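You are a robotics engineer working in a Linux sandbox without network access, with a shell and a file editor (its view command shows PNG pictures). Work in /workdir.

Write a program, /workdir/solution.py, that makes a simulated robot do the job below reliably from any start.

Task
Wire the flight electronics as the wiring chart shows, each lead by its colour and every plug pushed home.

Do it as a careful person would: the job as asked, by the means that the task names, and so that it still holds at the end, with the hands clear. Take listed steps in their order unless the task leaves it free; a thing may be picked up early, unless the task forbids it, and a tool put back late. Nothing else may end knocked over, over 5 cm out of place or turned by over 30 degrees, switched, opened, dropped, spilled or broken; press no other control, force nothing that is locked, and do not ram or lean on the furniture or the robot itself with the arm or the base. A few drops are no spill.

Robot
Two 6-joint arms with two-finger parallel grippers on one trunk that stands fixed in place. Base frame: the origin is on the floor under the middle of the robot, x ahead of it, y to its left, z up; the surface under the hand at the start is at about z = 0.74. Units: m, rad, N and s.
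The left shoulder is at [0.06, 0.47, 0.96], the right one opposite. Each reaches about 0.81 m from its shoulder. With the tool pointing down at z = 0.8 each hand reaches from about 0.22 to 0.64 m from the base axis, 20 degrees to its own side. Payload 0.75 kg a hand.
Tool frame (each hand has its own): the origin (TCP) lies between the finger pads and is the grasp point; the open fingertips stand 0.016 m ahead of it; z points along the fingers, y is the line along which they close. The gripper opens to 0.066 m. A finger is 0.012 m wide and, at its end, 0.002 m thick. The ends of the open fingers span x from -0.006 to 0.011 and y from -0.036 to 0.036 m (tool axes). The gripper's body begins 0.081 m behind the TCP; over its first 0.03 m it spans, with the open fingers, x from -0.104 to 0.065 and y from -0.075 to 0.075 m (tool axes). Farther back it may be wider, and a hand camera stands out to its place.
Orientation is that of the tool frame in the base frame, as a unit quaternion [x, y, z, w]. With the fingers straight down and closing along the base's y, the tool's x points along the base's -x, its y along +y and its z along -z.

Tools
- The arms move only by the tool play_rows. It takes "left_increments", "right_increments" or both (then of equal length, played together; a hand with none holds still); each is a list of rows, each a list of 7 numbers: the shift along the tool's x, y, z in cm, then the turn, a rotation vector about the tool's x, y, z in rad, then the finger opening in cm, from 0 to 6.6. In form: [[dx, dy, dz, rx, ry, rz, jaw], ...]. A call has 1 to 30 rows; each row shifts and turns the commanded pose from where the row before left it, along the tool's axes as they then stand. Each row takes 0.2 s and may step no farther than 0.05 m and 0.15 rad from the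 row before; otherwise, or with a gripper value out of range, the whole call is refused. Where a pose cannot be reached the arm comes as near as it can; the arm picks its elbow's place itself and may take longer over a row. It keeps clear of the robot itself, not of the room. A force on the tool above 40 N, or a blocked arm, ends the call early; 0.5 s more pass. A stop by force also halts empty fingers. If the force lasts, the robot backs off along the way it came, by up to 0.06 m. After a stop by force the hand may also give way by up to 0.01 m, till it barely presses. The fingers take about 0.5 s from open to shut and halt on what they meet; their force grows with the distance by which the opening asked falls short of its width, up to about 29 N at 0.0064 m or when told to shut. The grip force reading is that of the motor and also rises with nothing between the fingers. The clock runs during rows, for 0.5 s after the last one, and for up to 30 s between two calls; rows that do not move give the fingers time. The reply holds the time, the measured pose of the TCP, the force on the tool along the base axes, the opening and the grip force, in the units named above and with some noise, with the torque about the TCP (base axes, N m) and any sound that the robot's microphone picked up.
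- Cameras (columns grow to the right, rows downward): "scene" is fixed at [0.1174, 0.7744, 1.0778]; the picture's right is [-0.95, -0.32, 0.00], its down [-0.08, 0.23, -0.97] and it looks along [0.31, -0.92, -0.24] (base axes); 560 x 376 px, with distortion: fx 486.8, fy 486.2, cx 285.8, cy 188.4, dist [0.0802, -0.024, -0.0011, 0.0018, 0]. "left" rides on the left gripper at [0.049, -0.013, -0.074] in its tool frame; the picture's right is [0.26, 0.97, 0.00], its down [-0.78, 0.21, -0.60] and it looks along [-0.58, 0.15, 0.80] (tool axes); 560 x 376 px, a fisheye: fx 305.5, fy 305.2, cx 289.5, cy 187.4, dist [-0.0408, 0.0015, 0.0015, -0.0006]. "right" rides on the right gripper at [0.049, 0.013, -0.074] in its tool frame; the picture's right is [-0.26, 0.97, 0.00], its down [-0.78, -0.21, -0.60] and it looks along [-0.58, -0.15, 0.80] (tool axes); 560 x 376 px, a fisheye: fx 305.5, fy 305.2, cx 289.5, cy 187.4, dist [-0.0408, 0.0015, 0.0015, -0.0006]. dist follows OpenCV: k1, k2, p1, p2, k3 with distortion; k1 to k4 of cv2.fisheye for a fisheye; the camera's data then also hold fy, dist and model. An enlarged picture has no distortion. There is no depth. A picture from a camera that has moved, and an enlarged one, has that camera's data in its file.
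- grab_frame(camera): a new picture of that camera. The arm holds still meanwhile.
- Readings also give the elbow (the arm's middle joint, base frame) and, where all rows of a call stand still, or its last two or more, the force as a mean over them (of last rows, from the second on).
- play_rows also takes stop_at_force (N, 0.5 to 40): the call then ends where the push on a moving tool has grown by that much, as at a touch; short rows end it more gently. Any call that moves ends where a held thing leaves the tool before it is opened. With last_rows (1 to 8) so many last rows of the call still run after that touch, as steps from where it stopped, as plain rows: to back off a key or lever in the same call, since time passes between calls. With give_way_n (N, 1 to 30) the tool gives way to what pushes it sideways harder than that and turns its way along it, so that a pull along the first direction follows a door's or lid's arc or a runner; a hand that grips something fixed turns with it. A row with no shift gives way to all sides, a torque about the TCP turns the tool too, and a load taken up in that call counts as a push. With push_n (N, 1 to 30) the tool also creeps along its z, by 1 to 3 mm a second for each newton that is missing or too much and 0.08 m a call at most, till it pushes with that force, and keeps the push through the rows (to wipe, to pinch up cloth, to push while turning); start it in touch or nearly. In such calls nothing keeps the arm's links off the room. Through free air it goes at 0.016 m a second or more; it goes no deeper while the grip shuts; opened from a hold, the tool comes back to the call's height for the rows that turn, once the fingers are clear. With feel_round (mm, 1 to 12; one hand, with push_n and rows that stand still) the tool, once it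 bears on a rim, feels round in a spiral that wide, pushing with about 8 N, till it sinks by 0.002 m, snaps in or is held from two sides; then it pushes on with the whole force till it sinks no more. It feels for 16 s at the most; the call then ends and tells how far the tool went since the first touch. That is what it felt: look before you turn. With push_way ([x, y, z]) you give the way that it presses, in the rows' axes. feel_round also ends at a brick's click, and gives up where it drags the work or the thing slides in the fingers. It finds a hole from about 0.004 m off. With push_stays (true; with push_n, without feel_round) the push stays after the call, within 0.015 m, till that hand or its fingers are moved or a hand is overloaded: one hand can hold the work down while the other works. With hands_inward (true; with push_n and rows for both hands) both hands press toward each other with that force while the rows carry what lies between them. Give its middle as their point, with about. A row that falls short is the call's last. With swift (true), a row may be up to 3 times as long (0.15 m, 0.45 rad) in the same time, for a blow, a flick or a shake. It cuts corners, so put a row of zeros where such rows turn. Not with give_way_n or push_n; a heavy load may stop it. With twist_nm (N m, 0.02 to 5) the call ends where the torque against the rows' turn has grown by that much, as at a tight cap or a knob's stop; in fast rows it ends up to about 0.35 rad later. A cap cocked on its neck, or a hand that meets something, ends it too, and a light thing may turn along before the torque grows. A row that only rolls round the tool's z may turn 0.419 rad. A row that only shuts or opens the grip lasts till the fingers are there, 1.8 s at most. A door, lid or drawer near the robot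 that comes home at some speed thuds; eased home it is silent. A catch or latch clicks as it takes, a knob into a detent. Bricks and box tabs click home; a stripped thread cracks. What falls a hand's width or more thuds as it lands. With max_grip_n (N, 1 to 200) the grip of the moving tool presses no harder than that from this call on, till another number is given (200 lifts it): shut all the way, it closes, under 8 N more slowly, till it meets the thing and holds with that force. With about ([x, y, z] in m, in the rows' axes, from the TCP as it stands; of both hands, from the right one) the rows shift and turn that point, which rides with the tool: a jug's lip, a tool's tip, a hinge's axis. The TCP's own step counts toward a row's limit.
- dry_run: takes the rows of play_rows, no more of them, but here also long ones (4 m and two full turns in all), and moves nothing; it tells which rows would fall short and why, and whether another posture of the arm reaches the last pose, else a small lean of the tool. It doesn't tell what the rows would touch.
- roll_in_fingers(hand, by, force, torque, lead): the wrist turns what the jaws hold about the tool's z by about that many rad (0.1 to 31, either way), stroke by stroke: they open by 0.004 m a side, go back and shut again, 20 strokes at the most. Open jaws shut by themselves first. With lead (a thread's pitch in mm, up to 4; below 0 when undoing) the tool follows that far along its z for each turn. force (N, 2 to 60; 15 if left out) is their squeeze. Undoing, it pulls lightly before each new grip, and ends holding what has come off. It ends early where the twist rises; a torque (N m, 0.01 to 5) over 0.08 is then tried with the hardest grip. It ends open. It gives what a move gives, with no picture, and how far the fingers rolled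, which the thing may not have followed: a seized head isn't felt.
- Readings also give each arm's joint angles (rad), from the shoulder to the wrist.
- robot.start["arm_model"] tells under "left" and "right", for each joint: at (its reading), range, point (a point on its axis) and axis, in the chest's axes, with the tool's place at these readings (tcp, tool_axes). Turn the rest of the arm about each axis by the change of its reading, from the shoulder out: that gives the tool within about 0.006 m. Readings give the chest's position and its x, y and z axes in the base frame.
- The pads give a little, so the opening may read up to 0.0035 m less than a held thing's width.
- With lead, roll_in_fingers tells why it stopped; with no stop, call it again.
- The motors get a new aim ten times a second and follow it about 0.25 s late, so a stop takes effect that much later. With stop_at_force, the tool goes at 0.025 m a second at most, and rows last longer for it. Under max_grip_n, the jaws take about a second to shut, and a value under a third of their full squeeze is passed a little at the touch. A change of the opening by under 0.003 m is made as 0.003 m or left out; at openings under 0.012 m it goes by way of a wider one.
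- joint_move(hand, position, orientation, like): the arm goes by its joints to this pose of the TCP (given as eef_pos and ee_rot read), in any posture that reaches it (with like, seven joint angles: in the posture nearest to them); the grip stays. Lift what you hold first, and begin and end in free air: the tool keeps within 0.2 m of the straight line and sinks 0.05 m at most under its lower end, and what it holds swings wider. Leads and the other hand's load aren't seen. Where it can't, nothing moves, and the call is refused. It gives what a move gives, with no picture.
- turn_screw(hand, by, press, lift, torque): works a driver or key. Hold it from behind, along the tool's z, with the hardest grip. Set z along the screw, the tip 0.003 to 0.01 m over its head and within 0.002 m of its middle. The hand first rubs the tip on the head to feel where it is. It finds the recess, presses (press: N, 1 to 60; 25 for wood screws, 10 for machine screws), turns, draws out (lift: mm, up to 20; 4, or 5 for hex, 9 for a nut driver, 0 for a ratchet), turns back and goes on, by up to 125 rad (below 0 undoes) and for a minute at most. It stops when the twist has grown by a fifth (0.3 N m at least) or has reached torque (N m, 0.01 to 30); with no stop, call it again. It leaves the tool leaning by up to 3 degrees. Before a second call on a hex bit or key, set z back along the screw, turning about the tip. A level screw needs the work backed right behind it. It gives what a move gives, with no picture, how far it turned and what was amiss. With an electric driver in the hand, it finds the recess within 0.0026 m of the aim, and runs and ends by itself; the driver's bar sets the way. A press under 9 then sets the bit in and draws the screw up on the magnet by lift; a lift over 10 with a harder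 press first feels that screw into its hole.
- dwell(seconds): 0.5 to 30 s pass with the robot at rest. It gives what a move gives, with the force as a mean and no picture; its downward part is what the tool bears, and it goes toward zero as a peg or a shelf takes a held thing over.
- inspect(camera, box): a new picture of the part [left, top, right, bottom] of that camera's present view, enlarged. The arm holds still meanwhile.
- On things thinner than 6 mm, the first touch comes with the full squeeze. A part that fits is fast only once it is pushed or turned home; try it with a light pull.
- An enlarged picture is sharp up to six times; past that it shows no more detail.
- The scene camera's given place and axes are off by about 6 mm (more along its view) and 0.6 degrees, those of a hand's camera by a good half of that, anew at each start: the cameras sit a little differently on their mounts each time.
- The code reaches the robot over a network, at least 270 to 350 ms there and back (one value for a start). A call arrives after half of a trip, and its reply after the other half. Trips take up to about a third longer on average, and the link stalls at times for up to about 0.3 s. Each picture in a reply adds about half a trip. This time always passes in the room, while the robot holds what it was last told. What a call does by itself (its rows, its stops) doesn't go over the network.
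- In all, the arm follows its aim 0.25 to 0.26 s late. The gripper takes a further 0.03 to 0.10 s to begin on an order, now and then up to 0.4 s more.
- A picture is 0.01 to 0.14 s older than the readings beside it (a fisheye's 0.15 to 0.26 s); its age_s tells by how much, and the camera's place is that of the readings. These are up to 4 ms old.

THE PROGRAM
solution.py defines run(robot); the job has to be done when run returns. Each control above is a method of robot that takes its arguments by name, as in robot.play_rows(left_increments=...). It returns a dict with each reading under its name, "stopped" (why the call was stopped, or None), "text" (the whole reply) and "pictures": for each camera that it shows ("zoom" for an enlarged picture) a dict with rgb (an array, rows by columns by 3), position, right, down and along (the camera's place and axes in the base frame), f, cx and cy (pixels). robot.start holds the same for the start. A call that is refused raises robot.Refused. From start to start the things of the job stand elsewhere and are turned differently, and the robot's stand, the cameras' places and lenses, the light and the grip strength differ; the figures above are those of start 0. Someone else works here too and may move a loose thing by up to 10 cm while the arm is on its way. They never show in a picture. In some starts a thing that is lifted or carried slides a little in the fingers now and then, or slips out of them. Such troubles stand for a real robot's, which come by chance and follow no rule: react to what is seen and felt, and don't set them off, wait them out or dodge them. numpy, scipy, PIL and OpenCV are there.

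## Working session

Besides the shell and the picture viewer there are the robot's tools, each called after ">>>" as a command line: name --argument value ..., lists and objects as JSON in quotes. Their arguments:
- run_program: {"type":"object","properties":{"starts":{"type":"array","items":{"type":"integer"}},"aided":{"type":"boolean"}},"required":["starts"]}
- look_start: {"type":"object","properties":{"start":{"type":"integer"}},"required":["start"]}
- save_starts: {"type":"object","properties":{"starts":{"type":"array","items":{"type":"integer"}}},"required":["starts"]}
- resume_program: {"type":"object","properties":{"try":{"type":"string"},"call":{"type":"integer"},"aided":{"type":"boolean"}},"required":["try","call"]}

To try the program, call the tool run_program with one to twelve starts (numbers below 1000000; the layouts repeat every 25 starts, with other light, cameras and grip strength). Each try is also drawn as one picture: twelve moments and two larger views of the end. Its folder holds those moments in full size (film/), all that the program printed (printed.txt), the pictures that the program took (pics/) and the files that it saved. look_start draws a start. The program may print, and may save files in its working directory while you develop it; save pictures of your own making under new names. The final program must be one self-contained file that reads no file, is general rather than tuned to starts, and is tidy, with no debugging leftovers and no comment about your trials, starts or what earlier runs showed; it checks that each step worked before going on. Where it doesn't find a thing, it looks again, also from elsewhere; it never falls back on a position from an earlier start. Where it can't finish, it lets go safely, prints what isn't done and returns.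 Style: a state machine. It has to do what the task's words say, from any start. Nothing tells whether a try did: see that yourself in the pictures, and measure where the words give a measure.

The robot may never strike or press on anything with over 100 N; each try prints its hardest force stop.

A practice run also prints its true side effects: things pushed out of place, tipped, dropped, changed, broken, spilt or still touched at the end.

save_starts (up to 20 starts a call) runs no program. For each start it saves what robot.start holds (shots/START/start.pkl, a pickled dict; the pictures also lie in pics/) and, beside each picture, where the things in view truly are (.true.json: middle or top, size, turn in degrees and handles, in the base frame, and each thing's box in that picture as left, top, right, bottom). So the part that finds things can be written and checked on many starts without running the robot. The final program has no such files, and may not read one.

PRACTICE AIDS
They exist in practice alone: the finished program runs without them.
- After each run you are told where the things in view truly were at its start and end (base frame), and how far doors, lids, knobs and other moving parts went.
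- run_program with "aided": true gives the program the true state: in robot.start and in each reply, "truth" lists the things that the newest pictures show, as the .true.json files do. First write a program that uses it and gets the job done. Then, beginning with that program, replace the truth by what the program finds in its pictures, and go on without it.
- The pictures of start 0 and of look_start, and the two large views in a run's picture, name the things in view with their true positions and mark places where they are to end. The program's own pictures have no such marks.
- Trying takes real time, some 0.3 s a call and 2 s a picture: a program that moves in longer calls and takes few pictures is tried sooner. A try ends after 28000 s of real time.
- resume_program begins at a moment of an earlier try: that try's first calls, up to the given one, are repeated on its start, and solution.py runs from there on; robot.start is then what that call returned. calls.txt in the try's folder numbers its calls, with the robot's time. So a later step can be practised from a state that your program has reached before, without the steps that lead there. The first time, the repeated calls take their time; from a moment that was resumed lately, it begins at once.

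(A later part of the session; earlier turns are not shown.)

>>> run_program --starts '[82,77,69,73,75,78,79,80,81,84,86,88]'

```text
start 82: the program ran to its end; ended at 1157 s after 669 calls; force stops 1, the hardest at 40 N; side effects: none; picture: runs/031_start82/film.png
truly, at the start (base frame, m): green lead middle [0.354, 0.087, 0.742]; green plug middle [0.477, 0.114, 0.745], turned -90.0 degrees; green plug middle [0.477, 0.058, 0.745], turned -90.0 degrees; blue lead middle [0.351, 0.255, 0.742]; blue plug middle [0.471, 0.226, 0.745], turned -117.0 degrees; blue plug middle [0.445, 0.176, 0.745], turned -117.0 degrees; red lead middle [0.304, -0.188, 0.744]; red plug middle [0.413, -0.127, 0.746], turned -73.0 degrees; red plug middle [0.427, -0.185, 0.746], turned -75.0 degrees; yellow lead middle [0.392, -0.109, 0.742]; yellow plug middle [0.514, -0.082, 0.746], turned -91.0 degrees; yellow plug middle [0.514, -0.138, 0.746], turned -90.0 degrees; orange lead middle [0.328, -0.459, 0.742]; orange plug middle [0.405, -0.362, 0.746], turned -51.0 degrees; orange plug middle [0.439, -0.406, 0.746], turned -51.0 degrees; white lead middle [0.272, -0.206, 0.744]
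truly, at the end (base frame, m): green lead middle [0.431, 0.132, 0.757]; green plug middle [0.548, 0.22, 0.772], turned -90.0 degrees; green plug middle [0.548, 0.048, 0.772], turned -90.0 degrees; blue lead middle [0.429, 0.083, 0.755]; blue plug middle [0.545, 0.13, 0.772], turned -90.0 degrees; blue plug middle [0.545, 0.006, 0.772], turned -90.0 degrees; red lead middle [0.428, -0.105, 0.755]; red plug middle [0.545, -0.036, 0.773], turned -89.0 degrees; red plug middle [0.545, -0.153, 0.773], turned -89.0 degrees; yellow lead middle [0.44, -0.195, 0.757]; yellow plug middle [0.547, -0.078, 0.772], turned -90.0 degrees; yellow plug middle [0.547, -0.315, 0.772], turned -90.0 degrees; orange lead middle [0.431, -0.254, 0.752]; orange plug middle [0.545, -0.197, 0.771], turned -90.0 degrees; orange plug middle [0.545, -0.272, 0.773], turned -91.0 degrees; white lead middle [0.437, -0.364, 0.758]

start 77: the program ran to its end; ended at 948 s after 544 calls; force stops 0; side effects: none; picture: runs/031_start77/film.png
truly, at the start (base frame, m): green lead middle [0.362, 0.06, 0.742]; green plug middle [0.482, 0.097, 0.745], turned -86.0 degrees; green plug middle [0.486, 0.041, 0.745], turned -86.0 degrees; blue lead middle [0.393, 0.25, 0.742]; blue plug middle [0.517, 0.252, 0.745], turned -102.0 degrees; blue plug middle [0.505, 0.197, 0.745], turned -102.0 degrees; red lead middle [0.362, -0.121, 0.743]; red plug middle [0.48, -0.153, 0.746], turned -113.0 degrees; red plug middle [0.457, -0.202, 0.746], turned -115.0 degrees; yellow lead middle [0.342, -0.091, 0.743]; yellow plug middle [0.464, -0.057, 0.746], turned -87.0 degrees; yellow plug middle [0.465, -0.11, 0.747], turned -89.0 degrees; orange lead middle [0.296, -0.37, 0.742];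 orange plug middle [0.419, -0.38, 0.746], turned -108.0 degrees; orange plug middle [0.402, -0.433, 0.746], turned -108.0 degrees; white lead middle [0.31, -0.293, 0.742]
truly, at the end (base frame, m): green lead middle [0.433, 0.119, 0.756]; green plug middle [0.548, 0.22, 0.772], turned -90.0 degrees; green plug middle [0.548, 0.048, 0.772], turned -90.0 degrees; blue lead middle [0.431, 0.086, 0.755]; blue plug middle [0.545, 0.13, 0.772], turned -90.0 degrees; blue plug middle [0.545, 0.006, 0.772], turned -91.0 degrees; red lead middle [0.435, -0.12, 0.755]; red plug middle [0.545, -0.036, 0.773], turned -90.0 degrees; red plug middle [0.546, -0.153, 0.772], turned -89.0 degrees; yellow lead middle [0.441, -0.185, 0.756]; yellow plug middle [0.547, -0.078, 0.772], turned -90.0 degrees; yellow plug middle [0.547, -0.315, 0.772], turned -91.0 degrees; orange lead middle [0.427, -0.226, 0.756]; orange plug middle [0.545, -0.197, 0.773], turned -90.0 degrees; orange plug middle [0.546, -0.272, 0.772], turned -89.0 degrees; white lead middle [0.427, -0.393, 0.756]

start 69: the program ran to its end; ended at 1036 s after 581 calls; force stops 0; side effects: none; picture: runs/031_start69/film.png
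truly, at the start (base frame, m): green lead middle [0.336, 0.043, 0.742]; green plug middle [0.461, 0.046, 0.745], turned -102.0 degrees; green plug middle [0.45, -0.009, 0.745], turned -102.0 degrees; blue lead middle [0.379, 0.198, 0.742]; blue plug middle [0.501, 0.217, 0.745], turned -94.0 degrees; blue plug middle [0.497, 0.162, 0.745], turned -94.0 degrees; red lead middle [0.391, -0.255, 0.742]; red plug middle [0.487, -0.178, 0.746], turned -64.0 degrees; red plug middle [0.511, -0.228, 0.746], turned -64.0 degrees; yellow lead middle [0.327, -0.13, 0.742]; yellow plug middle [0.435, -0.065, 0.746], turned -72.0 degrees; yellow plug middle [0.452, -0.118, 0.746], turned -72.0 degrees; orange lead middle [0.281, -0.401, 0.742]; orange plug middle [0.393, -0.349, 0.746], turned -78.0 degrees; orange plug middle [0.405, -0.403, 0.746], turned -78.0 degrees; white lead middle [0.367, -0.358, 0.743]
truly, at the end (base frame, m): green lead middle [0.432, 0.073, 0.756]; green plug middle [0.548, 0.17, 0.772], turned -90.0 degrees; green plug middle [0.548, -0.002, 0.772], turned -90.0 degrees; blue lead middle [0.433, 0.044, 0.755]; blue plug middle [0.546, 0.08, 0.772], turned -90.0 degrees; blue plug middle [0.545, -0.044, 0.772], turned -90.0 degrees; red lead middle [0.431, -0.165, 0.754]; red plug middle [0.546, -0.086, 0.772], turned -89.0 degrees; red plug middle [0.545, -0.203, 0.773], turned -90.0 degrees; yellow lead middle [0.44, -0.244, 0.758]; yellow plug middle [0.547, -0.129, 0.772], turned -90.0 degrees; yellow plug middle [0.547, -0.365, 0.772], turned -90.0 degrees; orange lead middle [0.427, -0.276, 0.754]; orange plug middle [0.545, -0.247, 0.773], turned -89.0 degrees; orange plug middle [0.545, -0.322, 0.773], turned -90.0 degrees; white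 lead middle [0.428, -0.438, 0.756]

start 73: the program ran to its end; ended at 1125 s after 655 calls; force stops 1, the hardest at 40 N; side effects: none; picture: runs/031_start73/film.png
truly, at the start (base frame, m): green lead middle [0.342, 0.03, 0.742]; green plug middle [0.445, 0.103, 0.745], turned -67.0 degrees; green plug middle [0.466, 0.051, 0.745], turned -67.0 degrees; blue lead middle [0.341, 0.263, 0.742]; blue plug middle [0.456, 0.217, 0.745], turned -124.0 degrees; blue plug middle [0.424, 0.171, 0.745], turned -125.0 degrees; red lead middle [0.347, -0.241, 0.743]; red plug middle [0.46, -0.178, 0.746], turned -70.0 degrees; red plug middle [0.465, -0.235, 0.746], turned -76.0 degrees; yellow lead middle [0.357, -0.083, 0.742]; yellow plug middle [0.481, -0.067, 0.746], turned -96.0 degrees; yellow plug middle [0.476, -0.123, 0.746], turned -96.0 degrees; orange lead middle [0.293, -0.351, 0.742]; orange plug middle [0.411, -0.31, 0.746], turned -87.0 degrees; orange plug middle [0.415, -0.366, 0.746], turned -84.0 degrees; white lead middle [0.369, -0.295, 0.744]
truly, at the end (base frame, m): green lead middle [0.433, 0.119, 0.757]; green plug middle [0.547, 0.22, 0.772], turned -90.0 degrees; green plug middle [0.548, 0.048, 0.772], turned -90.0 degrees; blue lead middle [0.43, 0.085, 0.756]; blue plug middle [0.545, 0.13, 0.772], turned -90.0 degrees; blue plug middle [0.545, 0.006, 0.773], turned -91.0 degrees; red lead middle [0.429, -0.107, 0.755]; red plug middle [0.546, -0.036, 0.772], turned -90.0 degrees; yellow lead middle [0.439, -0.195, 0.758]; yellow plug middle [0.547, -0.078, 0.772], turned -90.0 degrees; yellow plug middle [0.547, -0.315, 0.772], turned -90.0 degrees; orange lead middle [0.427, -0.225, 0.755]; orange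 plug middle [0.545, -0.272, 0.773], turned -90.0 degrees; white lead middle [0.427, -0.406, 0.756]; white plug middle [0.545, -0.358, 0.772], turned -90.0 degrees; white plug middle [0.545, -0.445, 0.772], turned -90.0 degrees

start 75: the program ran to its end; ended at 821 s after 486 calls; force stops 0; side effects: none; picture: runs/031_start75/film.png
truly, at the start (base frame, m): green lead middle [0.327, 0.09, 0.742]; green plug middle [0.448, 0.123, 0.745], turned -87.0 degrees; green plug middle [0.451, 0.067, 0.745], turned -87.0 degrees; blue lead middle [0.343, 0.218, 0.742]; blue plug middle [0.452, 0.275, 0.745], turned -75.0 degrees; blue plug middle [0.466, 0.221, 0.745], turned -75.0 degrees; red lead middle [0.303, -0.2, 0.742]; red plug middle [0.419, -0.157, 0.746], turned -83.0 degrees; red plug middle [0.426, -0.213, 0.746], turned -83.0 degrees; yellow lead middle [0.306, -0.08, 0.742]; yellow plug middle [0.414, -0.016, 0.746], turned -72.0 degrees; yellow plug middle [0.431, -0.069, 0.746], turned -72.0 degrees; orange lead middle [0.288, -0.428, 0.742]; orange plug middle [0.401, -0.378, 0.746], turned -79.0 degrees; orange plug middle [0.412, -0.433, 0.746], turned -79.0 degrees; white lead middle [0.325, -0.344, 0.742]
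truly, at the end (base frame, m): green lead middle [0.382, 0.128, 0.755]; green plug middle [0.498, 0.22, 0.772], turned -90.0 degrees; blue lead middle [0.378, 0.07, 0.755]; blue plug middle [0.495, 0.13, 0.772], turned -90.0 degrees; blue plug middle [0.495, 0.006, 0.772], turned -90.0 degrees; red lead middle [0.378, -0.104, 0.755]; red plug middle [0.496, -0.036, 0.772], turned -89.0 degrees; red plug middle [0.495, -0.153, 0.773], turned -90.0 degrees; yellow lead middle [0.389, -0.196, 0.759]; yellow plug middle [0.497, -0.078, 0.772], turned -90.0 degrees; yellow plug middle [0.497, -0.315, 0.772], turned -90.0 degrees; orange lead middle [0.377, -0.225, 0.755]; orange plug middle [0.495, -0.197, 0.773], turned -89.0 degrees; orange plug middle [0.495, -0.272, 0.773], turned -92.0 degrees; white lead middle [0.377, -0.409, 0.757]; white plug middle [0.495, -0.358, 0.773], turned -90.0 degrees

start 78: the program ran to its end; ended at 790 s after 473 calls; force stops 0; side effects: none; picture: runs/031_start78/film.png
truly, at the start (base frame, m): green lead middle [0.353, 0.119, 0.743]; green plug middle [0.478, 0.116, 0.746], turned -101.0 degrees; green plug middle [0.465, 0.061, 0.745], turned -105.0 degrees; blue lead middle [0.399, 0.149, 0.742]; blue plug middle [0.49, 0.232, 0.745], turned -62.0 degrees; blue plug middle [0.518, 0.183, 0.745], turned -61.0 degrees; red lead middle [0.311, -0.122, 0.742]; red plug middle [0.434, -0.129, 0.746], turned -106.0 degrees; red plug middle [0.419, -0.182, 0.746], turned -106.0 degrees; yellow lead middle [0.358, -0.019, 0.742]; yellow plug middle [0.48, 0.007, 0.746], turned -91.0 degrees; yellow plug middle [0.48, -0.049, 0.746], turned -91.0 degrees; orange lead middle [0.363, -0.467, 0.742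]; orange plug middle [0.451, -0.38, 0.746], turned -58.0 degrees; orange plug middle [0.481, -0.428, 0.746], turned -58.0 degrees; white lead middle [0.339, -0.235, 0.742]
truly, at the end (base frame, m): green lead middle [0.431, 0.132, 0.757]; green plug middle [0.548, 0.22, 0.772], turned -90.0 degrees; green plug middle [0.548, 0.048, 0.772], turned -90.0 degrees; blue lead middle [0.43, 0.084, 0.755]; blue plug middle [0.545, 0.13, 0.772], turned -90.0 degrees; blue plug middle [0.545, 0.006, 0.772], turned -90.0 degrees; red lead middle [0.428, -0.105, 0.754]; red plug middle [0.546, -0.036, 0.772], turned -89.0 degrees; red plug middle [0.545, -0.153, 0.773], turned -89.0 degrees; yellow lead middle [0.439, -0.196, 0.758]; yellow plug middle [0.547, -0.079, 0.773], turned -90.0 degrees; yellow plug middle [0.547, -0.315, 0.772], turned -90.0 degrees; orange lead middle [0.427, -0.226, 0.754]; orange plug middle [0.546, -0.197, 0.772], turned -90.0 degrees; orange plug middle [0.545, -0.272, 0.773], turned -90.0 degrees; white lead middle [0.427, -0.41, 0.757]

start 79: the program ran to its end; ended at 900 s after 536 calls; force stops 0; side effects: none; picture: runs/031_start79/film.png
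truly, at the start (base frame, m): green lead middle [0.342, 0.098, 0.742]; green plug middle [0.467, 0.105, 0.745], turned -99.0 degrees; green plug middle [0.458, 0.05, 0.745], turned -99.0 degrees; blue lead middle [0.357, 0.235, 0.742]; blue plug middle [0.48, 0.234, 0.745], turned -104.0 degrees; blue plug middle [0.467, 0.18, 0.745], turned -104.0 degrees; red lead middle [0.349, -0.158, 0.742]; red plug middle [0.471, -0.174, 0.746], turned -110.0 degrees; red plug middle [0.452, -0.226, 0.746], turned -110.0 degrees; yellow lead middle [0.373, -0.057, 0.742]; yellow plug middle [0.485, 0.0, 0.746], turned -76.0 degrees; yellow plug middle [0.499, -0.054, 0.746], turned -76.0 degrees; orange lead middle [0.349, -0.443, 0.742]; orange plug middle [0.472, -0.435, 0.746], turned -99.0 degrees; orange plug middle [0.463, -0.49, 0.746], turned -99.0 degrees; white lead middle [0.37, -0.322, 0.742]
truly, at the end (base frame, m): green lead middle [0.433, 0.118, 0.757]; green plug middle [0.548, 0.22, 0.772], turned -90.0 degrees; green plug middle [0.548, 0.048, 0.772], turned -90.0 degrees; blue lead middle [0.43, 0.085, 0.756]; blue plug middle [0.545, 0.13, 0.772], turned -91.0 degrees; blue plug middle [0.545, 0.006, 0.772], turned -90.0 degrees; red lead middle [0.428, -0.102, 0.756]; red plug middle [0.546, -0.036, 0.772], turned -90.0 degrees; red plug middle [0.545, -0.153, 0.773], turned -90.0 degrees; yellow lead middle [0.439, -0.196, 0.759]; yellow plug middle [0.547, -0.078, 0.772], turned -90.0 degrees; yellow plug middle [0.547, -0.315, 0.773], turned -90.0 degrees; orange lead middle [0.427, -0.226, 0.755]; orange plug middle [0.545, -0.197, 0.773], turned -89.0 degrees; orange plug middle [0.545, -0.272, 0.773], turned -90.0 degrees; white lead middle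 [0.427, -0.394, 0.757]

start 80: the program ran to its end; ended at 1011 s after 601 calls; force stops 0; side effects: none; picture: runs/031_start80/film.png
truly, at the start (base frame, m): green lead middle [0.269, 0.072, 0.742]; green plug middle [0.395, 0.07, 0.745], turned -104.0 degrees; green plug middle [0.381, 0.015, 0.745], turned -104.0 degrees; blue lead middle [0.289, 0.179, 0.742]; blue plug middle [0.404, 0.224, 0.745], turned -82.0 degrees; blue plug middle [0.412, 0.169, 0.745], turned -82.0 degrees; red lead middle [0.275, -0.168, 0.742]; red plug middle [0.397, -0.147, 0.746], turned -93.0 degrees; red plug middle [0.394, -0.203, 0.746], turned -93.0 degrees; yellow lead middle [0.337, -0.107, 0.742]; yellow plug middle [0.445, -0.071, 0.746], turned -68.0 degrees; yellow plug middle [0.466, -0.123, 0.746], turned -68.0 degrees; orange lead middle [0.342, -0.454, 0.742]; orange plug middle [0.446, -0.387, 0.746], turned -70.0 degrees; orange plug middle [0.465, -0.44, 0.746], turned -70.0 degrees; white lead middle [0.299, -0.335, 0.742]
truly, at the end (base frame, m): green lead middle [0.383, 0.121, 0.756]; green plug middle [0.498, 0.22, 0.772], turned -90.0 degrees; green plug middle [0.498, 0.048, 0.772], turned -90.0 degrees; blue lead middle [0.382, 0.092, 0.756]; blue plug middle [0.495, 0.13, 0.772], turned -90.0 degrees; blue plug middle [0.495, 0.007, 0.773], turned -92.0 degrees; red lead middle [0.402, -0.128, 0.761]; red plug middle [0.496, -0.036, 0.772], turned 90.0 degrees; red plug middle [0.495, -0.153, 0.773], turned 90.0 degrees; yellow lead middle [0.416, -0.185, 0.765]; yellow plug middle [0.497, -0.315, 0.772], turned -91.0 degrees; yellow plug middle [0.497, -0.077, 0.772], turned -93.0 degrees; orange lead middle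 [0.377, -0.232, 0.752]; orange plug middle [0.495, -0.197, 0.771], turned -90.0 degrees; orange plug middle [0.495, -0.272, 0.772], turned -90.0 degrees; white lead middle [0.377, -0.41, 0.756]

start 81: the program ran to its end; ended at 815 s after 490 calls; force stops 0; side effects: none; picture: runs/031_start81/film.png
truly, at the start (base frame, m): green lead middle [0.34, 0.042, 0.742]; green plug middle [0.442, 0.114, 0.745], turned -64.0 degrees; green plug middle [0.464, 0.065, 0.745], turned -75.0 degrees; blue lead middle [0.4, 0.261, 0.742]; blue plug middle [0.524, 0.262, 0.745], turned -103.0 degrees; blue plug middle [0.511, 0.207, 0.745], turned -103.0 degrees; red lead middle [0.329, -0.152, 0.742]; red plug middle [0.452, -0.17, 0.746], turned -112.0 degrees; red plug middle [0.431, -0.222, 0.746], turned -112.0 degrees; yellow lead middle [0.358, -0.048, 0.742]; yellow plug middle [0.476, -0.007, 0.746], turned -82.0 degrees; yellow plug middle [0.482, -0.061, 0.746], turned -91.0 degrees; orange lead middle [0.276, -0.471, 0.742]; orange plug middle [0.363, -0.383, 0.746], turned -57.0 degrees; orange plug middle [0.393, -0.43, 0.746], turned -58.0 degrees; white lead middle [0.357, -0.359, 0.742]
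truly, at the end (base frame, m): green lead middle [0.433, 0.119, 0.757]; green plug middle [0.548, 0.22, 0.772], turned -90.0 degrees; green plug middle [0.548, 0.048, 0.772], turned -90.0 degrees; blue lead middle [0.431, 0.086, 0.756]; blue plug middle [0.546, 0.13, 0.772], turned -90.0 degrees; blue plug middle [0.545, 0.006, 0.772], turned -90.0 degrees; red lead middle [0.428, -0.105, 0.755]; red plug middle [0.546, -0.036, 0.772], turned -90.0 degrees; red plug middle [0.545, -0.153, 0.773], turned -89.0 degrees; yellow lead middle [0.439, -0.196, 0.759]; yellow plug middle [0.547, -0.078, 0.772], turned -90.0 degrees; yellow plug middle [0.547, -0.315, 0.773], turned -90.0 degrees; orange lead middle [0.427, -0.224, 0.755]; orange plug middle [0.545, -0.197, 0.773], turned -90.0 degrees; orange plug middle [0.545, -0.272, 0.773], turned -91.0 degrees; white lead middle [0.427, -0.41, 0.756]

start 84: the program ran to its end; ended at 810 s after 480 calls; force stops 1, the hardest at 40 N; side effects: none; picture: runs/031_start84/film.png
truly, at the start (base frame, m): green lead middle [0.367, 0.124, 0.742]; green plug middle [0.492, 0.113, 0.745], turned -105.0 degrees; green plug middle [0.475, 0.06, 0.745], turned -108.0 degrees; blue lead middle [0.322, 0.179, 0.744]; blue plug middle [0.428, 0.242, 0.745], turned -71.0 degrees; blue plug middle [0.445, 0.188, 0.745], turned -74.0 degrees; red lead middle [0.31, -0.116, 0.742]; red plug middle [0.43, -0.145, 0.746], turned -116.0 degrees; red plug middle [0.405, -0.195, 0.746], turned -116.0 degrees; yellow lead middle [0.317, -0.019, 0.742]; yellow plug middle [0.442, -0.002, 0.746], turned -95.0 degrees; yellow plug middle [0.437, -0.058, 0.746], turned -95.0 degrees; orange lead middle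 [0.338, -0.453, 0.742]; orange plug middle [0.44, -0.383, 0.746], turned -69.0 degrees; orange plug middle [0.46, -0.435, 0.746], turned -69.0 degrees; white lead middle [0.389, -0.342, 0.742]
truly, at the end (base frame, m): green lead middle [0.433, 0.119, 0.756]; green plug middle [0.548, 0.22, 0.772], turned -90.0 degrees; green plug middle [0.548, 0.048, 0.772], turned -90.0 degrees; blue lead middle [0.431, 0.085, 0.755]; blue plug middle [0.545, 0.13, 0.772], turned -90.0 degrees; blue plug middle [0.545, 0.006, 0.772], turned -90.0 degrees; red lead middle [0.428, -0.104, 0.756]; red plug middle [0.546, -0.036, 0.773], turned -90.0 degrees; red plug middle [0.545, -0.153, 0.773], turned -90.0 degrees; yellow lead middle [0.439, -0.196, 0.758]; yellow plug middle [0.547, -0.078, 0.772], turned -90.0 degrees; yellow plug middle [0.547, -0.315, 0.773], turned -90.0 degrees; orange lead middle [0.427, -0.226, 0.755]; orange plug middle [0.545, -0.197, 0.773], turned -89.0 degrees; orange plug middle [0.545, -0.272, 0.773], turned -90.0 degrees; white lead middle [0.427, -0.409, 0.757]

start 86: the program ran to its end; ended at 855 s after 512 calls; force stops 0; side effects: none; picture: runs/031_start86/film.png
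truly, at the start (base frame, m): green lead middle [0.381, 0.078, 0.742]; green plug middle [0.512, 0.074, 0.745], turned -100.0 degrees; green plug middle [0.488, 0.027, 0.745], turned -107.0 degrees; blue lead middle [0.391, 0.287, 0.742]; blue plug middle [0.511, 0.258, 0.745], turned -117.0 degrees; blue plug middle [0.486, 0.208, 0.745], turned -117.0 degrees; red lead middle [0.306, -0.173, 0.742]; red plug middle [0.429, -0.158, 0.746], turned -96.0 degrees; red plug middle [0.423, -0.214, 0.746], turned -96.0 degrees; yellow lead middle [0.378, -0.009, 0.742]; yellow plug middle [0.499, -0.029, 0.746], turned -106.0 degrees; yellow plug middle [0.483, -0.082, 0.746], turned -115.0 degrees; orange lead middle [0.324, -0.423, 0.742]; orange plug middle [0.445, -0.397, 0.746], turned -91.0 degrees; orange plug middle [0.444, -0.453, 0.746], turned -91.0 degrees; white lead middle [0.286, -0.301, 0.742]
truly, at the end (base frame, m): green lead middle [0.433, 0.118, 0.757]; green plug middle [0.548, 0.22, 0.772], turned -90.0 degrees; green plug middle [0.548, 0.048, 0.772], turned -90.0 degrees; blue lead middle [0.431, 0.085, 0.756]; blue plug middle [0.545, 0.13, 0.772], turned -90.0 degrees; blue plug middle [0.545, 0.006, 0.772], turned -90.0 degrees; red lead middle [0.428, -0.106, 0.755]; red plug middle [0.546, -0.036, 0.772], turned -89.0 degrees; red plug middle [0.545, -0.153, 0.773], turned -90.0 degrees; yellow lead middle [0.439, -0.196, 0.759]; yellow plug middle [0.547, -0.078, 0.772], turned -90.0 degrees; orange lead middle [0.427, -0.226, 0.755]; orange plug middle [0.545, -0.197, 0.773], turned -89.0 degrees; white lead middle [0.427, -0.409, 0.757]; white plug middle [0.545, -0.445, 0.773], turned -91.0 degrees; metal pry tool middle [0.549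, 0.61, 0.781], turned -90.0 degrees

start 88: the program ran to its end; ended at 866 s after 525 calls; force stops 0; side effects: none; picture: runs/031_start88/film.png
truly, at the start (base frame, m): green lead middle [0.388, 0.122, 0.742]; green plug middle [0.513, 0.116, 0.745], turned -106.0 degrees; green plug middle [0.499, 0.062, 0.745], turned -106.0 degrees; blue lead middle [0.359, 0.237, 0.742]; blue plug middle [0.481, 0.256, 0.745], turned -94.0 degrees; blue plug middle [0.476, 0.2, 0.745], turned -94.0 degrees; red lead middle [0.365, -0.164, 0.742]; red plug middle [0.487, -0.146, 0.746], turned -95.0 degrees; red plug middle [0.482, -0.201, 0.746], turned -95.0 degrees; yellow lead middle [0.34, -0.024, 0.742]; yellow plug middle [0.463, -0.05, 0.746], turned -115.0 degrees; yellow plug middle [0.439, -0.101, 0.746], turned -115.0 degrees; orange lead middle [0.348, -0.393, 0.742]; orange plug middle [0.466, -0.429, 0.746], turned -120.0 degrees; orange plug middle [0.439, -0.477, 0.746], turned -120.0 degrees; white lead middle [0.271, -0.236, 0.742]
truly, at the end (base frame, m): green lead middle [0.431, 0.128, 0.755]; green plug middle [0.547, 0.22, 0.772], turned -89.0 degrees; green plug middle [0.548, 0.048, 0.772], turned -91.0 degrees; blue lead middle [0.428, 0.069, 0.756]; blue plug middle [0.545, 0.13, 0.772], turned -89.0 degrees; blue plug middle [0.545, 0.006, 0.772], turned -90.0 degrees; red lead middle [0.429, -0.109, 0.755]; red plug middle [0.546, -0.036, 0.772], turned -89.0 degrees; yellow lead middle [0.439, -0.194, 0.757]; yellow plug middle [0.546, -0.078, 0.772], turned -90.0 degrees; yellow plug middle [0.547, -0.315, 0.772], turned -90.0 degrees; orange lead middle [0.428, -0.224, 0.754]; orange plug middle [0.545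, -0.197, 0.772], turned -90.0 degrees; orange plug middle [0.546, -0.272, 0.772], turned -90.0 degrees; white lead middle [0.427, -0.41, 0.756]; white plug middle [0.545, -0.358, 0.772], turned -90.0 degrees
```

```bash
cd /workdir; cp -r src src_031; cp solution.py tmp/solution_031.py; for d in runs/031_*; do echo $d $(cat $d/printed.txt | tr '\n' ' ' | cut -c1-200); done; python3 sm.py 'runs/031_*' odd | cut -c1-220 | head -150
```

```text
runs/031_start69
runs/031_start73
runs/031_start75
runs/031_start77
runs/031_start78
runs/031_start79
runs/031_start80
runs/031_start81
runs/031_start82
runs/031_start84
runs/031_start86
runs/031_start88
```

View /workdir/runs/031_start80/film.png

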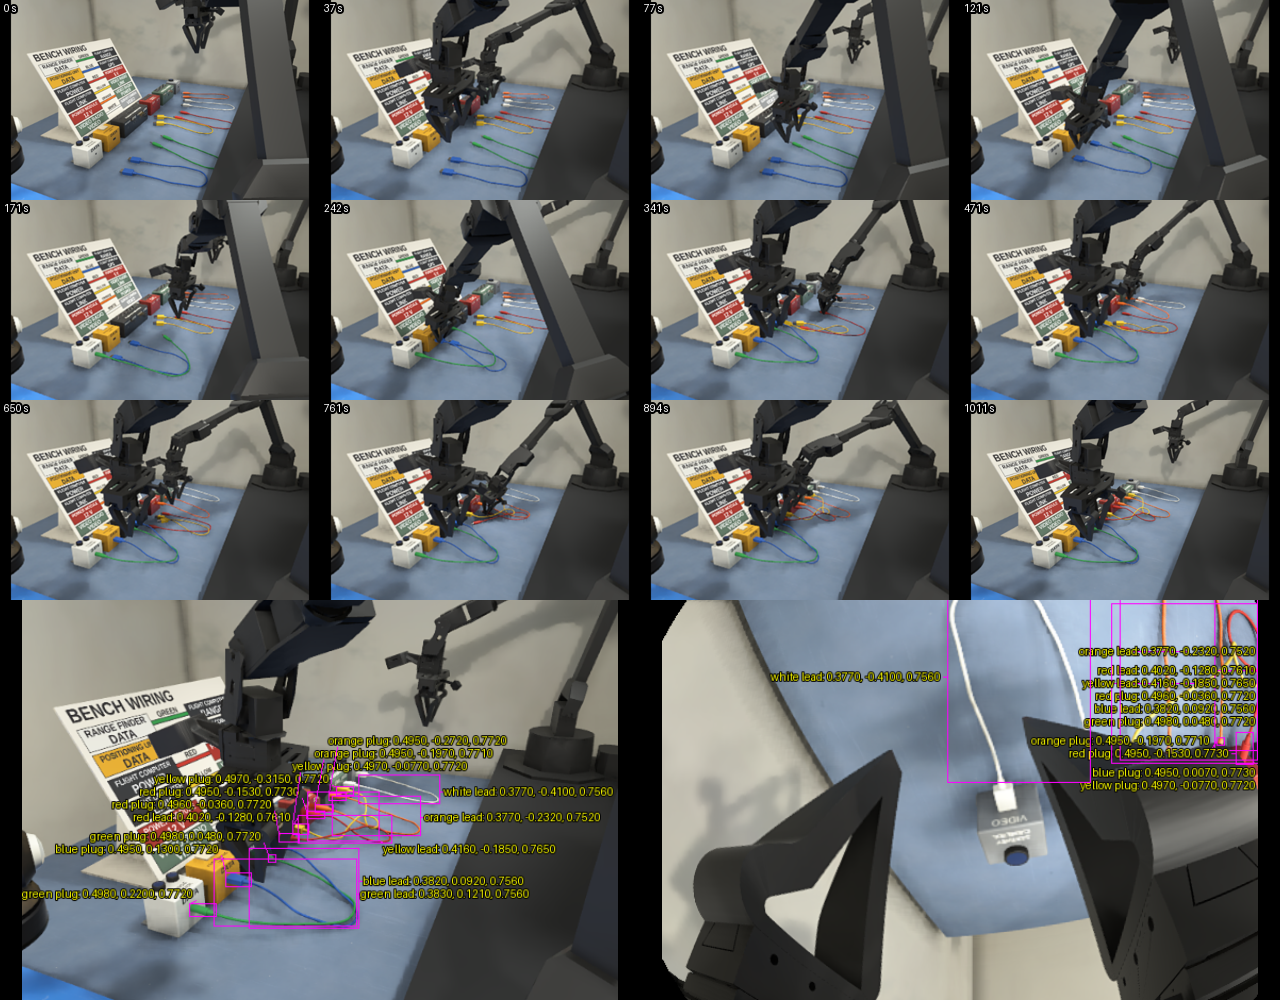

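```bash
cd /workdir; cat sm.py | head -50; python3 sm.py '031_*' odd | cut -c1-200 | head -150
```

```text
# sm.py RUN  : compact summary of a trace
import sys,re,glob
for d in sorted(glob.glob('runs/%s'%sys.argv[1]) or glob.glob('runs/%s*'%sys.argv[1])):
    print('#####',d); out=''
    for l in open(d+'/trace.txt'):
        w=l.split()
        if len(w)<2: continue
        n,k=w[0],w[1]; v=re.findall(r'\[([^\]]*)\]',l)
        def tri(i,m=3): return ','.join(v[i].split()[:m])
        if k=='=====': out+='\n%s %s:'%(n,' '.join(w[2:]).replace('FLIGHT COMPUTER','FC').replace('VIDEO RADIO','VR').replace('POWER MODULE','PM').replace('POSITIONING UNIT','PU').replace('RANGE FINDER','RF').replace('SURVEY CAMERA','SC'))
        elif k=='found' and float(w[-1])<0.35: out+=' nf'
        elif k=='hover' and float(w[-1])<0.45: out+=' nh'
        elif k=='close' and float(w[-1])<0.45: out+=' nc'
        elif k=='grasp': out+=' |G%s %s%s/%s s%s%s'%(n,w[2][0],w[4],w[6],w[12],('R' if 'relay' in l else '')+('T' if 'roll 0' not in l and 'roll' in l else '')+('c' if 'covered' in l else ''))
        elif k=='gripped': out+=' w'+w[-1]
        elif k=='STATE' and w[2] in('put_back','finish','recover'): out+=' '+w[2]
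        elif k=='STATE' and w[2] in('review','search'):
            m=re.search(r' %s(\d+)$'%w[2][:3],out)
            out=(out[:m.start()]+' %s%d'%(w[2][:3],int(m.group(1))+1)) if m else out+' %s1'%w[2][:3]
        elif k=='MISHAP': out+=' MISHAP('+l.strip()[-70:]+')'
        elif k=='twists': out+='\n%s TW %s'%(n,' '.join(w[2:]))
        elif k=='course' and not(400<float(w[3])<480 and float(w[4])>0.8): out+=' course(%s)'%' '.join(w[2:])
        elif k=='poke': out+=' p'
        elif k=='missed': out+='-'
        elif k=='push' and int(w[2])>5: out=re.sub(r' P[\d:.-]+$','',out)+' P'+w[2]+':'+tri(0,1)
        elif k=='TEXT': out+=' <'+','.join([a for a,b in (('blk','blocked'),('F40','passed its limit'),('snap','snap'),('pop','pop'),('click','click'),('thud','thud'),('left','left the'),('reach','out of reach')) if b in l] or [' '.join(w[3:])[:60]])+'>'
        elif k=='gap':
            g,m=map(float,v[0].split()[:2])
            if not re.search(r'rev\d+$',out) or g>0.8 or m<6: out+=' gap(%s%.1f,%.1f)'%('' if not re.search(r'rev\d+$',out) else ''.join(x[0] for x in l.split('[')[0].split()[2:])+' ',g,m)
    if len(sys.argv)>2: out='\n'.join(l for l in out.split('\n') if not re.fullmatch(r'\d+ [^:]*: \|G\d+ \S+ s[\d.]+(R w[\d.]+| w[\d.]+ p (P\S+ )?<snap> (P\S+ )?gap\((-[\d.]+|0\.\d),\S+)( sea\d)?( rev12 finish)?',l))
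    print(out)
##### runs/031_start69
 sea1
36 TW {'ow': -1}
90 TW {}
469 yellow VR LINK: |G471 r15/18 s8.9 w15.7 p P17:1.3- p P21:9.0 <snap> P23:11.8 gap(-0.1,9.8)
512 yellow FC LINK: |G514 r15/9 s3.4Rc w15.7
##### runs/031_start73
 sea1
36 TW {'rw': -2, 'ow': -1}
78 TW {'rw': -1, 'ow': -1}
119 TW {'ow': -1}
158 TW {}
181 green FC RANGE: |G183 l25/18 s19.9 w9.4 p P19:6.6 gap(6.9,9.6)
209 green FC RANGE (retake): gap(6.7,9.5) w9.4 P23:8.6 <F40> gap(2.0,9.3)
230 green FC RANGE (retake): gap(2.5,9.6) w9.4 P7:9.9 <snap> P9:10.9 gap(0.1,9.8)
302 blue PU DATA: |G304 l15/18 s16.9 w15.8 p P17:1.3- p P19:3.2 <snap> P21:6.4 gap(0.2,9.7)
595 yellow VR LINK: |G597 r15/18 s16.9 w15.8 p P21:8.0 <snap> P23:11.6 gap(0.1,10.0) rev10 gap(RFD 2.9,8.1) gap(-0.2,9.6) rev2 finish
##### runs/031_start75
 sea1
36 TW {}
167 orange VR POWER: |G169 r15/18 s19.4 w10.5 p P27:9.0 gap(4.9,9.6)
199 orange VR POWER (retake): gap(4.5,9.6) w10.5 P19:5.4 <snap> P21:8.5 gap(0.4,9.9)
##### runs/031_start77
 sea2
38 TW {'ry': 2}
61 yellow VR LINK (comb): |G63 r15/18 s6.8Rc w15.8
81 TW {'ry': 1}
115 TW {}
##### runs/031_start78
 sea1
36 TW {}
284 yellow FC LINK: |G286 r20/18 s7.4c w16.0 p P21:7.5 <snap> P23:11.6 gap(-0.2,9.6)
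##### runs/031_start79

34 TW {}
164 blue PU DATA: |G166 l15/18 s16.9 w15.8 p P11:3.7 <snap> P13:7.0 gap(1.1,9.8)
189 blue PU DATA (retake): gap(0.8,9.8)
192 red FC POWER: |G195 r30/18 s19.4 |G197 r15/37 s22.0R w6.2
288 orange PM 12 V: |G290 r15/18 s19.4 w10.8 p P27:14.5 gap(4.1,9.9)
321 orange PM 12 V (retake): gap(4.1,9.7) w10.8 P21:7.1 <snap> P23:8.6 gap(-0.6,9.2)
459 yellow VR LINK: |G461 r15/18 s16.9 w15.8 p P17:2.2- p P25:7.2 <snap> P27:11.3 gap(-0.3,9.6) rev9 gap(PUD 1.0,9.7) gap(0.2,9.4) rev3 finish
##### runs/031_start80
 sea2
38 TW {}
176 red FC POWER: |G179 r20/18 s19.4c |G181 r15/15 s-3.1Rc w10.8
376 yellow FC LINK: |G378 r15/15 s2.8c w16.0 p- p P17:7.1 <snap> P19:10.1 gap(0.5,9.7)
472 red FC POWER:
474 red FC POWER: |G476 r25/15 s0.9 |G478 r15/21 s-5.0Rc w10.6
488 red FC POWER: |G490 r25/21 s19.4 |G492 r15/9 s2.4Rc w10.6
502 red FC POWER: |G504 r20/18 s19.4 w10.6 p P15:4.5 <snap> P17:8.5 gap(0.2,9.7) rev6 gap(FCL 1.1,9.4) gap(1.1,9.3) rev6
557 yellow FC LINK (retake): gap(1.0,9.3) w16.1 P15:11.4 gap(0.1,9.6) rev12 finish
##### runs/031_start81
 sea2
39 TW {}
396 blue FC GPS: |G398 l35/18 s13.9 w15.9 p- p- p P13:4.6 <snap> P15:8.6 gap(-0.4,9.9)
##### runs/031_start82
 sea2
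38 TW {'ry': 1, 'rw': -2}
70 TW {'rw': -2}
82 red PM 5 V (comb): sea1
86 red PM 5 V (comb): sea2
92 red PM 5 V (comb): sea1
96 red PM 5 V (comb): sea1
100 red PM 5 V (comb): sea2
106 red PM 5 V (comb): sea1
134 white VR VIDEO (comb): |G136 r15/12 s4.3Rc w18.1
151 TW {'rw': -1}
194 TW {}
335 white VR VIDEO: sea2
341 white VR VIDEO: |G343 r40/21 s9.8 w18.1 p- p- p P19:5.7 <snap> P21:8.0 gap(-0.5,10.0)
442 yellow VR LINK: |G444 r15/18 s16.9 w16.0 p P17:1.5- p P21:7.7 <snap> P23:11.5 gap(-0.1,9.9)
569 green FC RANGE: |G571 l25/18 s19.9 w9.7 p P19:8.6 <F40> gap(4.4,9.8)
598 green FC RANGE (retake): gap(4.4,8.7) w9.7 P15:8.6 <snap> P17:12.7 gap(0.1,9.3)
##### runs/031_start84

34 TW {}
322 green FC RANGE: |G324 l20/18 s19.9 w9.6 p P21:9.7 <F40> gap(4.0,9.7)
352 green FC RANGE (retake): gap(4.1,9.7) w9.6 P11:8.9 <snap> P13:12.2 gap(0.1,9.7)
##### runs/031_start86
 sea3
40 TW {}
64 red FC POWER: |G66 r30/18 s19.4 |G68 r30/18 s-3.1 w10.8 p P15:5.0 <snap> P17:8.5 gap(-0.1,9.8)
201 white SC VIDEO: |G203 r15/18 s15.8 w17.6 p P17:1.6- p P19:4.2 <snap> P21:7.7 gap(-0.1,9.9)
382 green FC RANGE: |G384 l25/18 s19.9 w9.6 p P19:9.1 gap(4.4,9.9)
410 green FC RANGE (retake): gap(4.3,9.9) w9.6 P17:9.1 <snap> P19:12.9 gap(0.1,10.0)
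##### runs/031_start88
 sea1
36 TW {}
47 blue FC GPS: |G49 l35/18 s16.9 w15.8 p- p P19:4.6 <snap> P21:8.8 gap(-0.5,10.0)
83 blue PU DATA: |G85 l15/18 s16.9 w15.8 p P17:3.0 <snap> P19:6.2 gap(1.0,9.9)
111 green FC RANGE: |G113 l25/18 s19.9 w9.5 p P21:7.8 gap(5.4,9.8)
140 green FC RANGE (retake): gap(5.4,9.9) w9.3 P21:10.6 <snap> P23:13.6 gap(0.2,9.8)
160 green RF DATA: |G162 l15/18 s19.9 w9.5 p P27:8.9 gap(1.0,9.8)
192 green RF DATA (retake): gap(1.7,9.6) w9.7 P7:10.7 <snap> P9:11.1 gap(0.3,9.6)
311 orange PM 12 V: |G313 r15/18 s14.4 w10.5 p P17:1.7- p P19:5.0 <snap> P21:9.1 gap(-0.8,9.6)
466 yellow FC LINK: |G468 r25/18 s4.9c |G470 r20/15 s0.9c w15.8 p P19:8.0 <snap> P21:10.7 gap(0.6,9.2) rev12 finish
```

```bash
cd /workdir; python3 sm.py '031_start80' | cut -c1-200; grep -n -E "step|row|twists|course|spot" runs/031_start80/trace.txt | cut -c1-220 | head -70
```

```text
##### runs/031_start80
 sea2
38 TW {}
38 blue FC GPS (aside): |G40 l15/18 s16.9R w16.0
49 blue PU DATA (aside): |G51 l15/18 s16.9R w16.0
61 green RF DATA: |G63 l15/18 s11.9 w9.5 p P19:8.3 <snap> P21:12.1 gap(-0.6,9.5)
91 green FC RANGE: |G93 l20/18 s19.9 w9.5 p P19:9.8 <snap> P21:13.6 gap(-0.4,9.9)
120 blue PU DATA: |G122 l15/18 s16.9 w16.0 p P17:3.1 <snap> P19:6.2 gap(0.7,9.8)
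148 blue FC GPS: |G150 l25/18 s16.9 w16.0 p P17:5.3 <snap> P19:8.9 gap(-0.3,9.8)
176 red FC POWER: |G179 r20/18 s19.4c |G181 r15/15 s-3.1Rc w10.8
191 red PM 5 V (aside): |G193 r15/18 s19.4R w10.6
202 white SC VIDEO (aside): |G204 r15/18 s15.8R w17.9
213 white VR VIDEO (aside): |G215 r15/18 s15.8R w17.9
224 orange PM 12 V: |G226 r15/18 s19.4 w10.6 p P19:4.9 <snap> P21:8.5 gap(-0.1,9.9)
253 orange VR POWER: |G255 r15/18 s19.4 w10.6 p P17:5.1 <snap> P19:8.7 gap(0.5,10.0)
281 white SC VIDEO: |G283 r15/18 s11.3 w17.9 p P15:4.3 <snap> P17:8.0 gap(-0.5,9.6)
308 white VR VIDEO: |G310 r15/18 s15.8 w17.9 p P15:4.0 <snap> P17:7.6 gap(-0.4,9.6) sea3
341 yellow VR LINK (aside): |G343 r15/18 s14.4R w16.0
352 yellow FC LINK: |G354 r15/18 s18.9R w12.0
363 red FC POWER (aside): |G365 r15/18 s19.4R w10.4 sea1
376 yellow FC LINK: |G378 r15/15 s2.8c w16.0 p- p P17:7.1 <snap> P19:10.1 gap(0.5,9.7)
412 yellow VR LINK: |G414 r15/18 s16.9 w16.0 p P23:7.8 <snap> P25:12.0 gap(0.1,9.9)
443 red PM 5 V: |G445 r25/21 s19.4 w10.4 p P19:4.9 <snap> P21:9.3 gap(-0.8,9.7)
472 red FC POWER:
474 red FC POWER: |G476 r25/15 s0.9 |G478 r15/21 s-5.0Rc w10.6
488 red FC POWER: |G490 r25/21 s19.4 |G492 r15/9 s2.4Rc w10.6
502 red FC POWER: |G504 r20/18 s19.4 w10.6 p P15:4.5 <snap> P17:8.5 gap(0.2,9.7) rev6 gap(FCL 1.1,9.4) gap(1.1,9.3) rev6
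557 yellow FC LINK (retake): gap(1.0,9.3) w16.1 P15:11.4 gap(0.1,9.6) rev12 finish
26:38 course green 453 1.00
27:38 course blue 452 0.99
28:38 course red 449 1.00
29:38 course yellow 452 1.00
30:38 course orange 452 1.00
31:38 course white 443 0.99
32:38 twists {}
44:40 spot [-35.0 105.0] 1.07
66:51 spot [-35.0 195.0] 0.00
273:181 spot [-110.0 -145.0] 0.36
274:181 spot [-95.0 -145.0] 0.36
275:181 spot [-65.0 -150.0] 0.45
276:181 spot [-125.0 -155.0] 0.55
277:181 spot [-35.0 -145.0] 0.67
278:181 spot [-155.0 -145.0] 0.73
279:181 spot [-80.0 -20.0] 0.78
301:193 spot [-35.0 -145.0] 0.01
323:204 spot [-35.0 -335.0] 0.00
345:215 spot [-35.0 -300.0] 0.01
554:343 spot [-35.0 -105.0] 0.00
576:354 spot [-65.0 -70.0] 0.12
598:365 spot [-35.0 -20.0] 0.00
784:478 spot [-65.0 -25.0] 0.29
813:492 spot [-65.0 -25.0] 0.10
```

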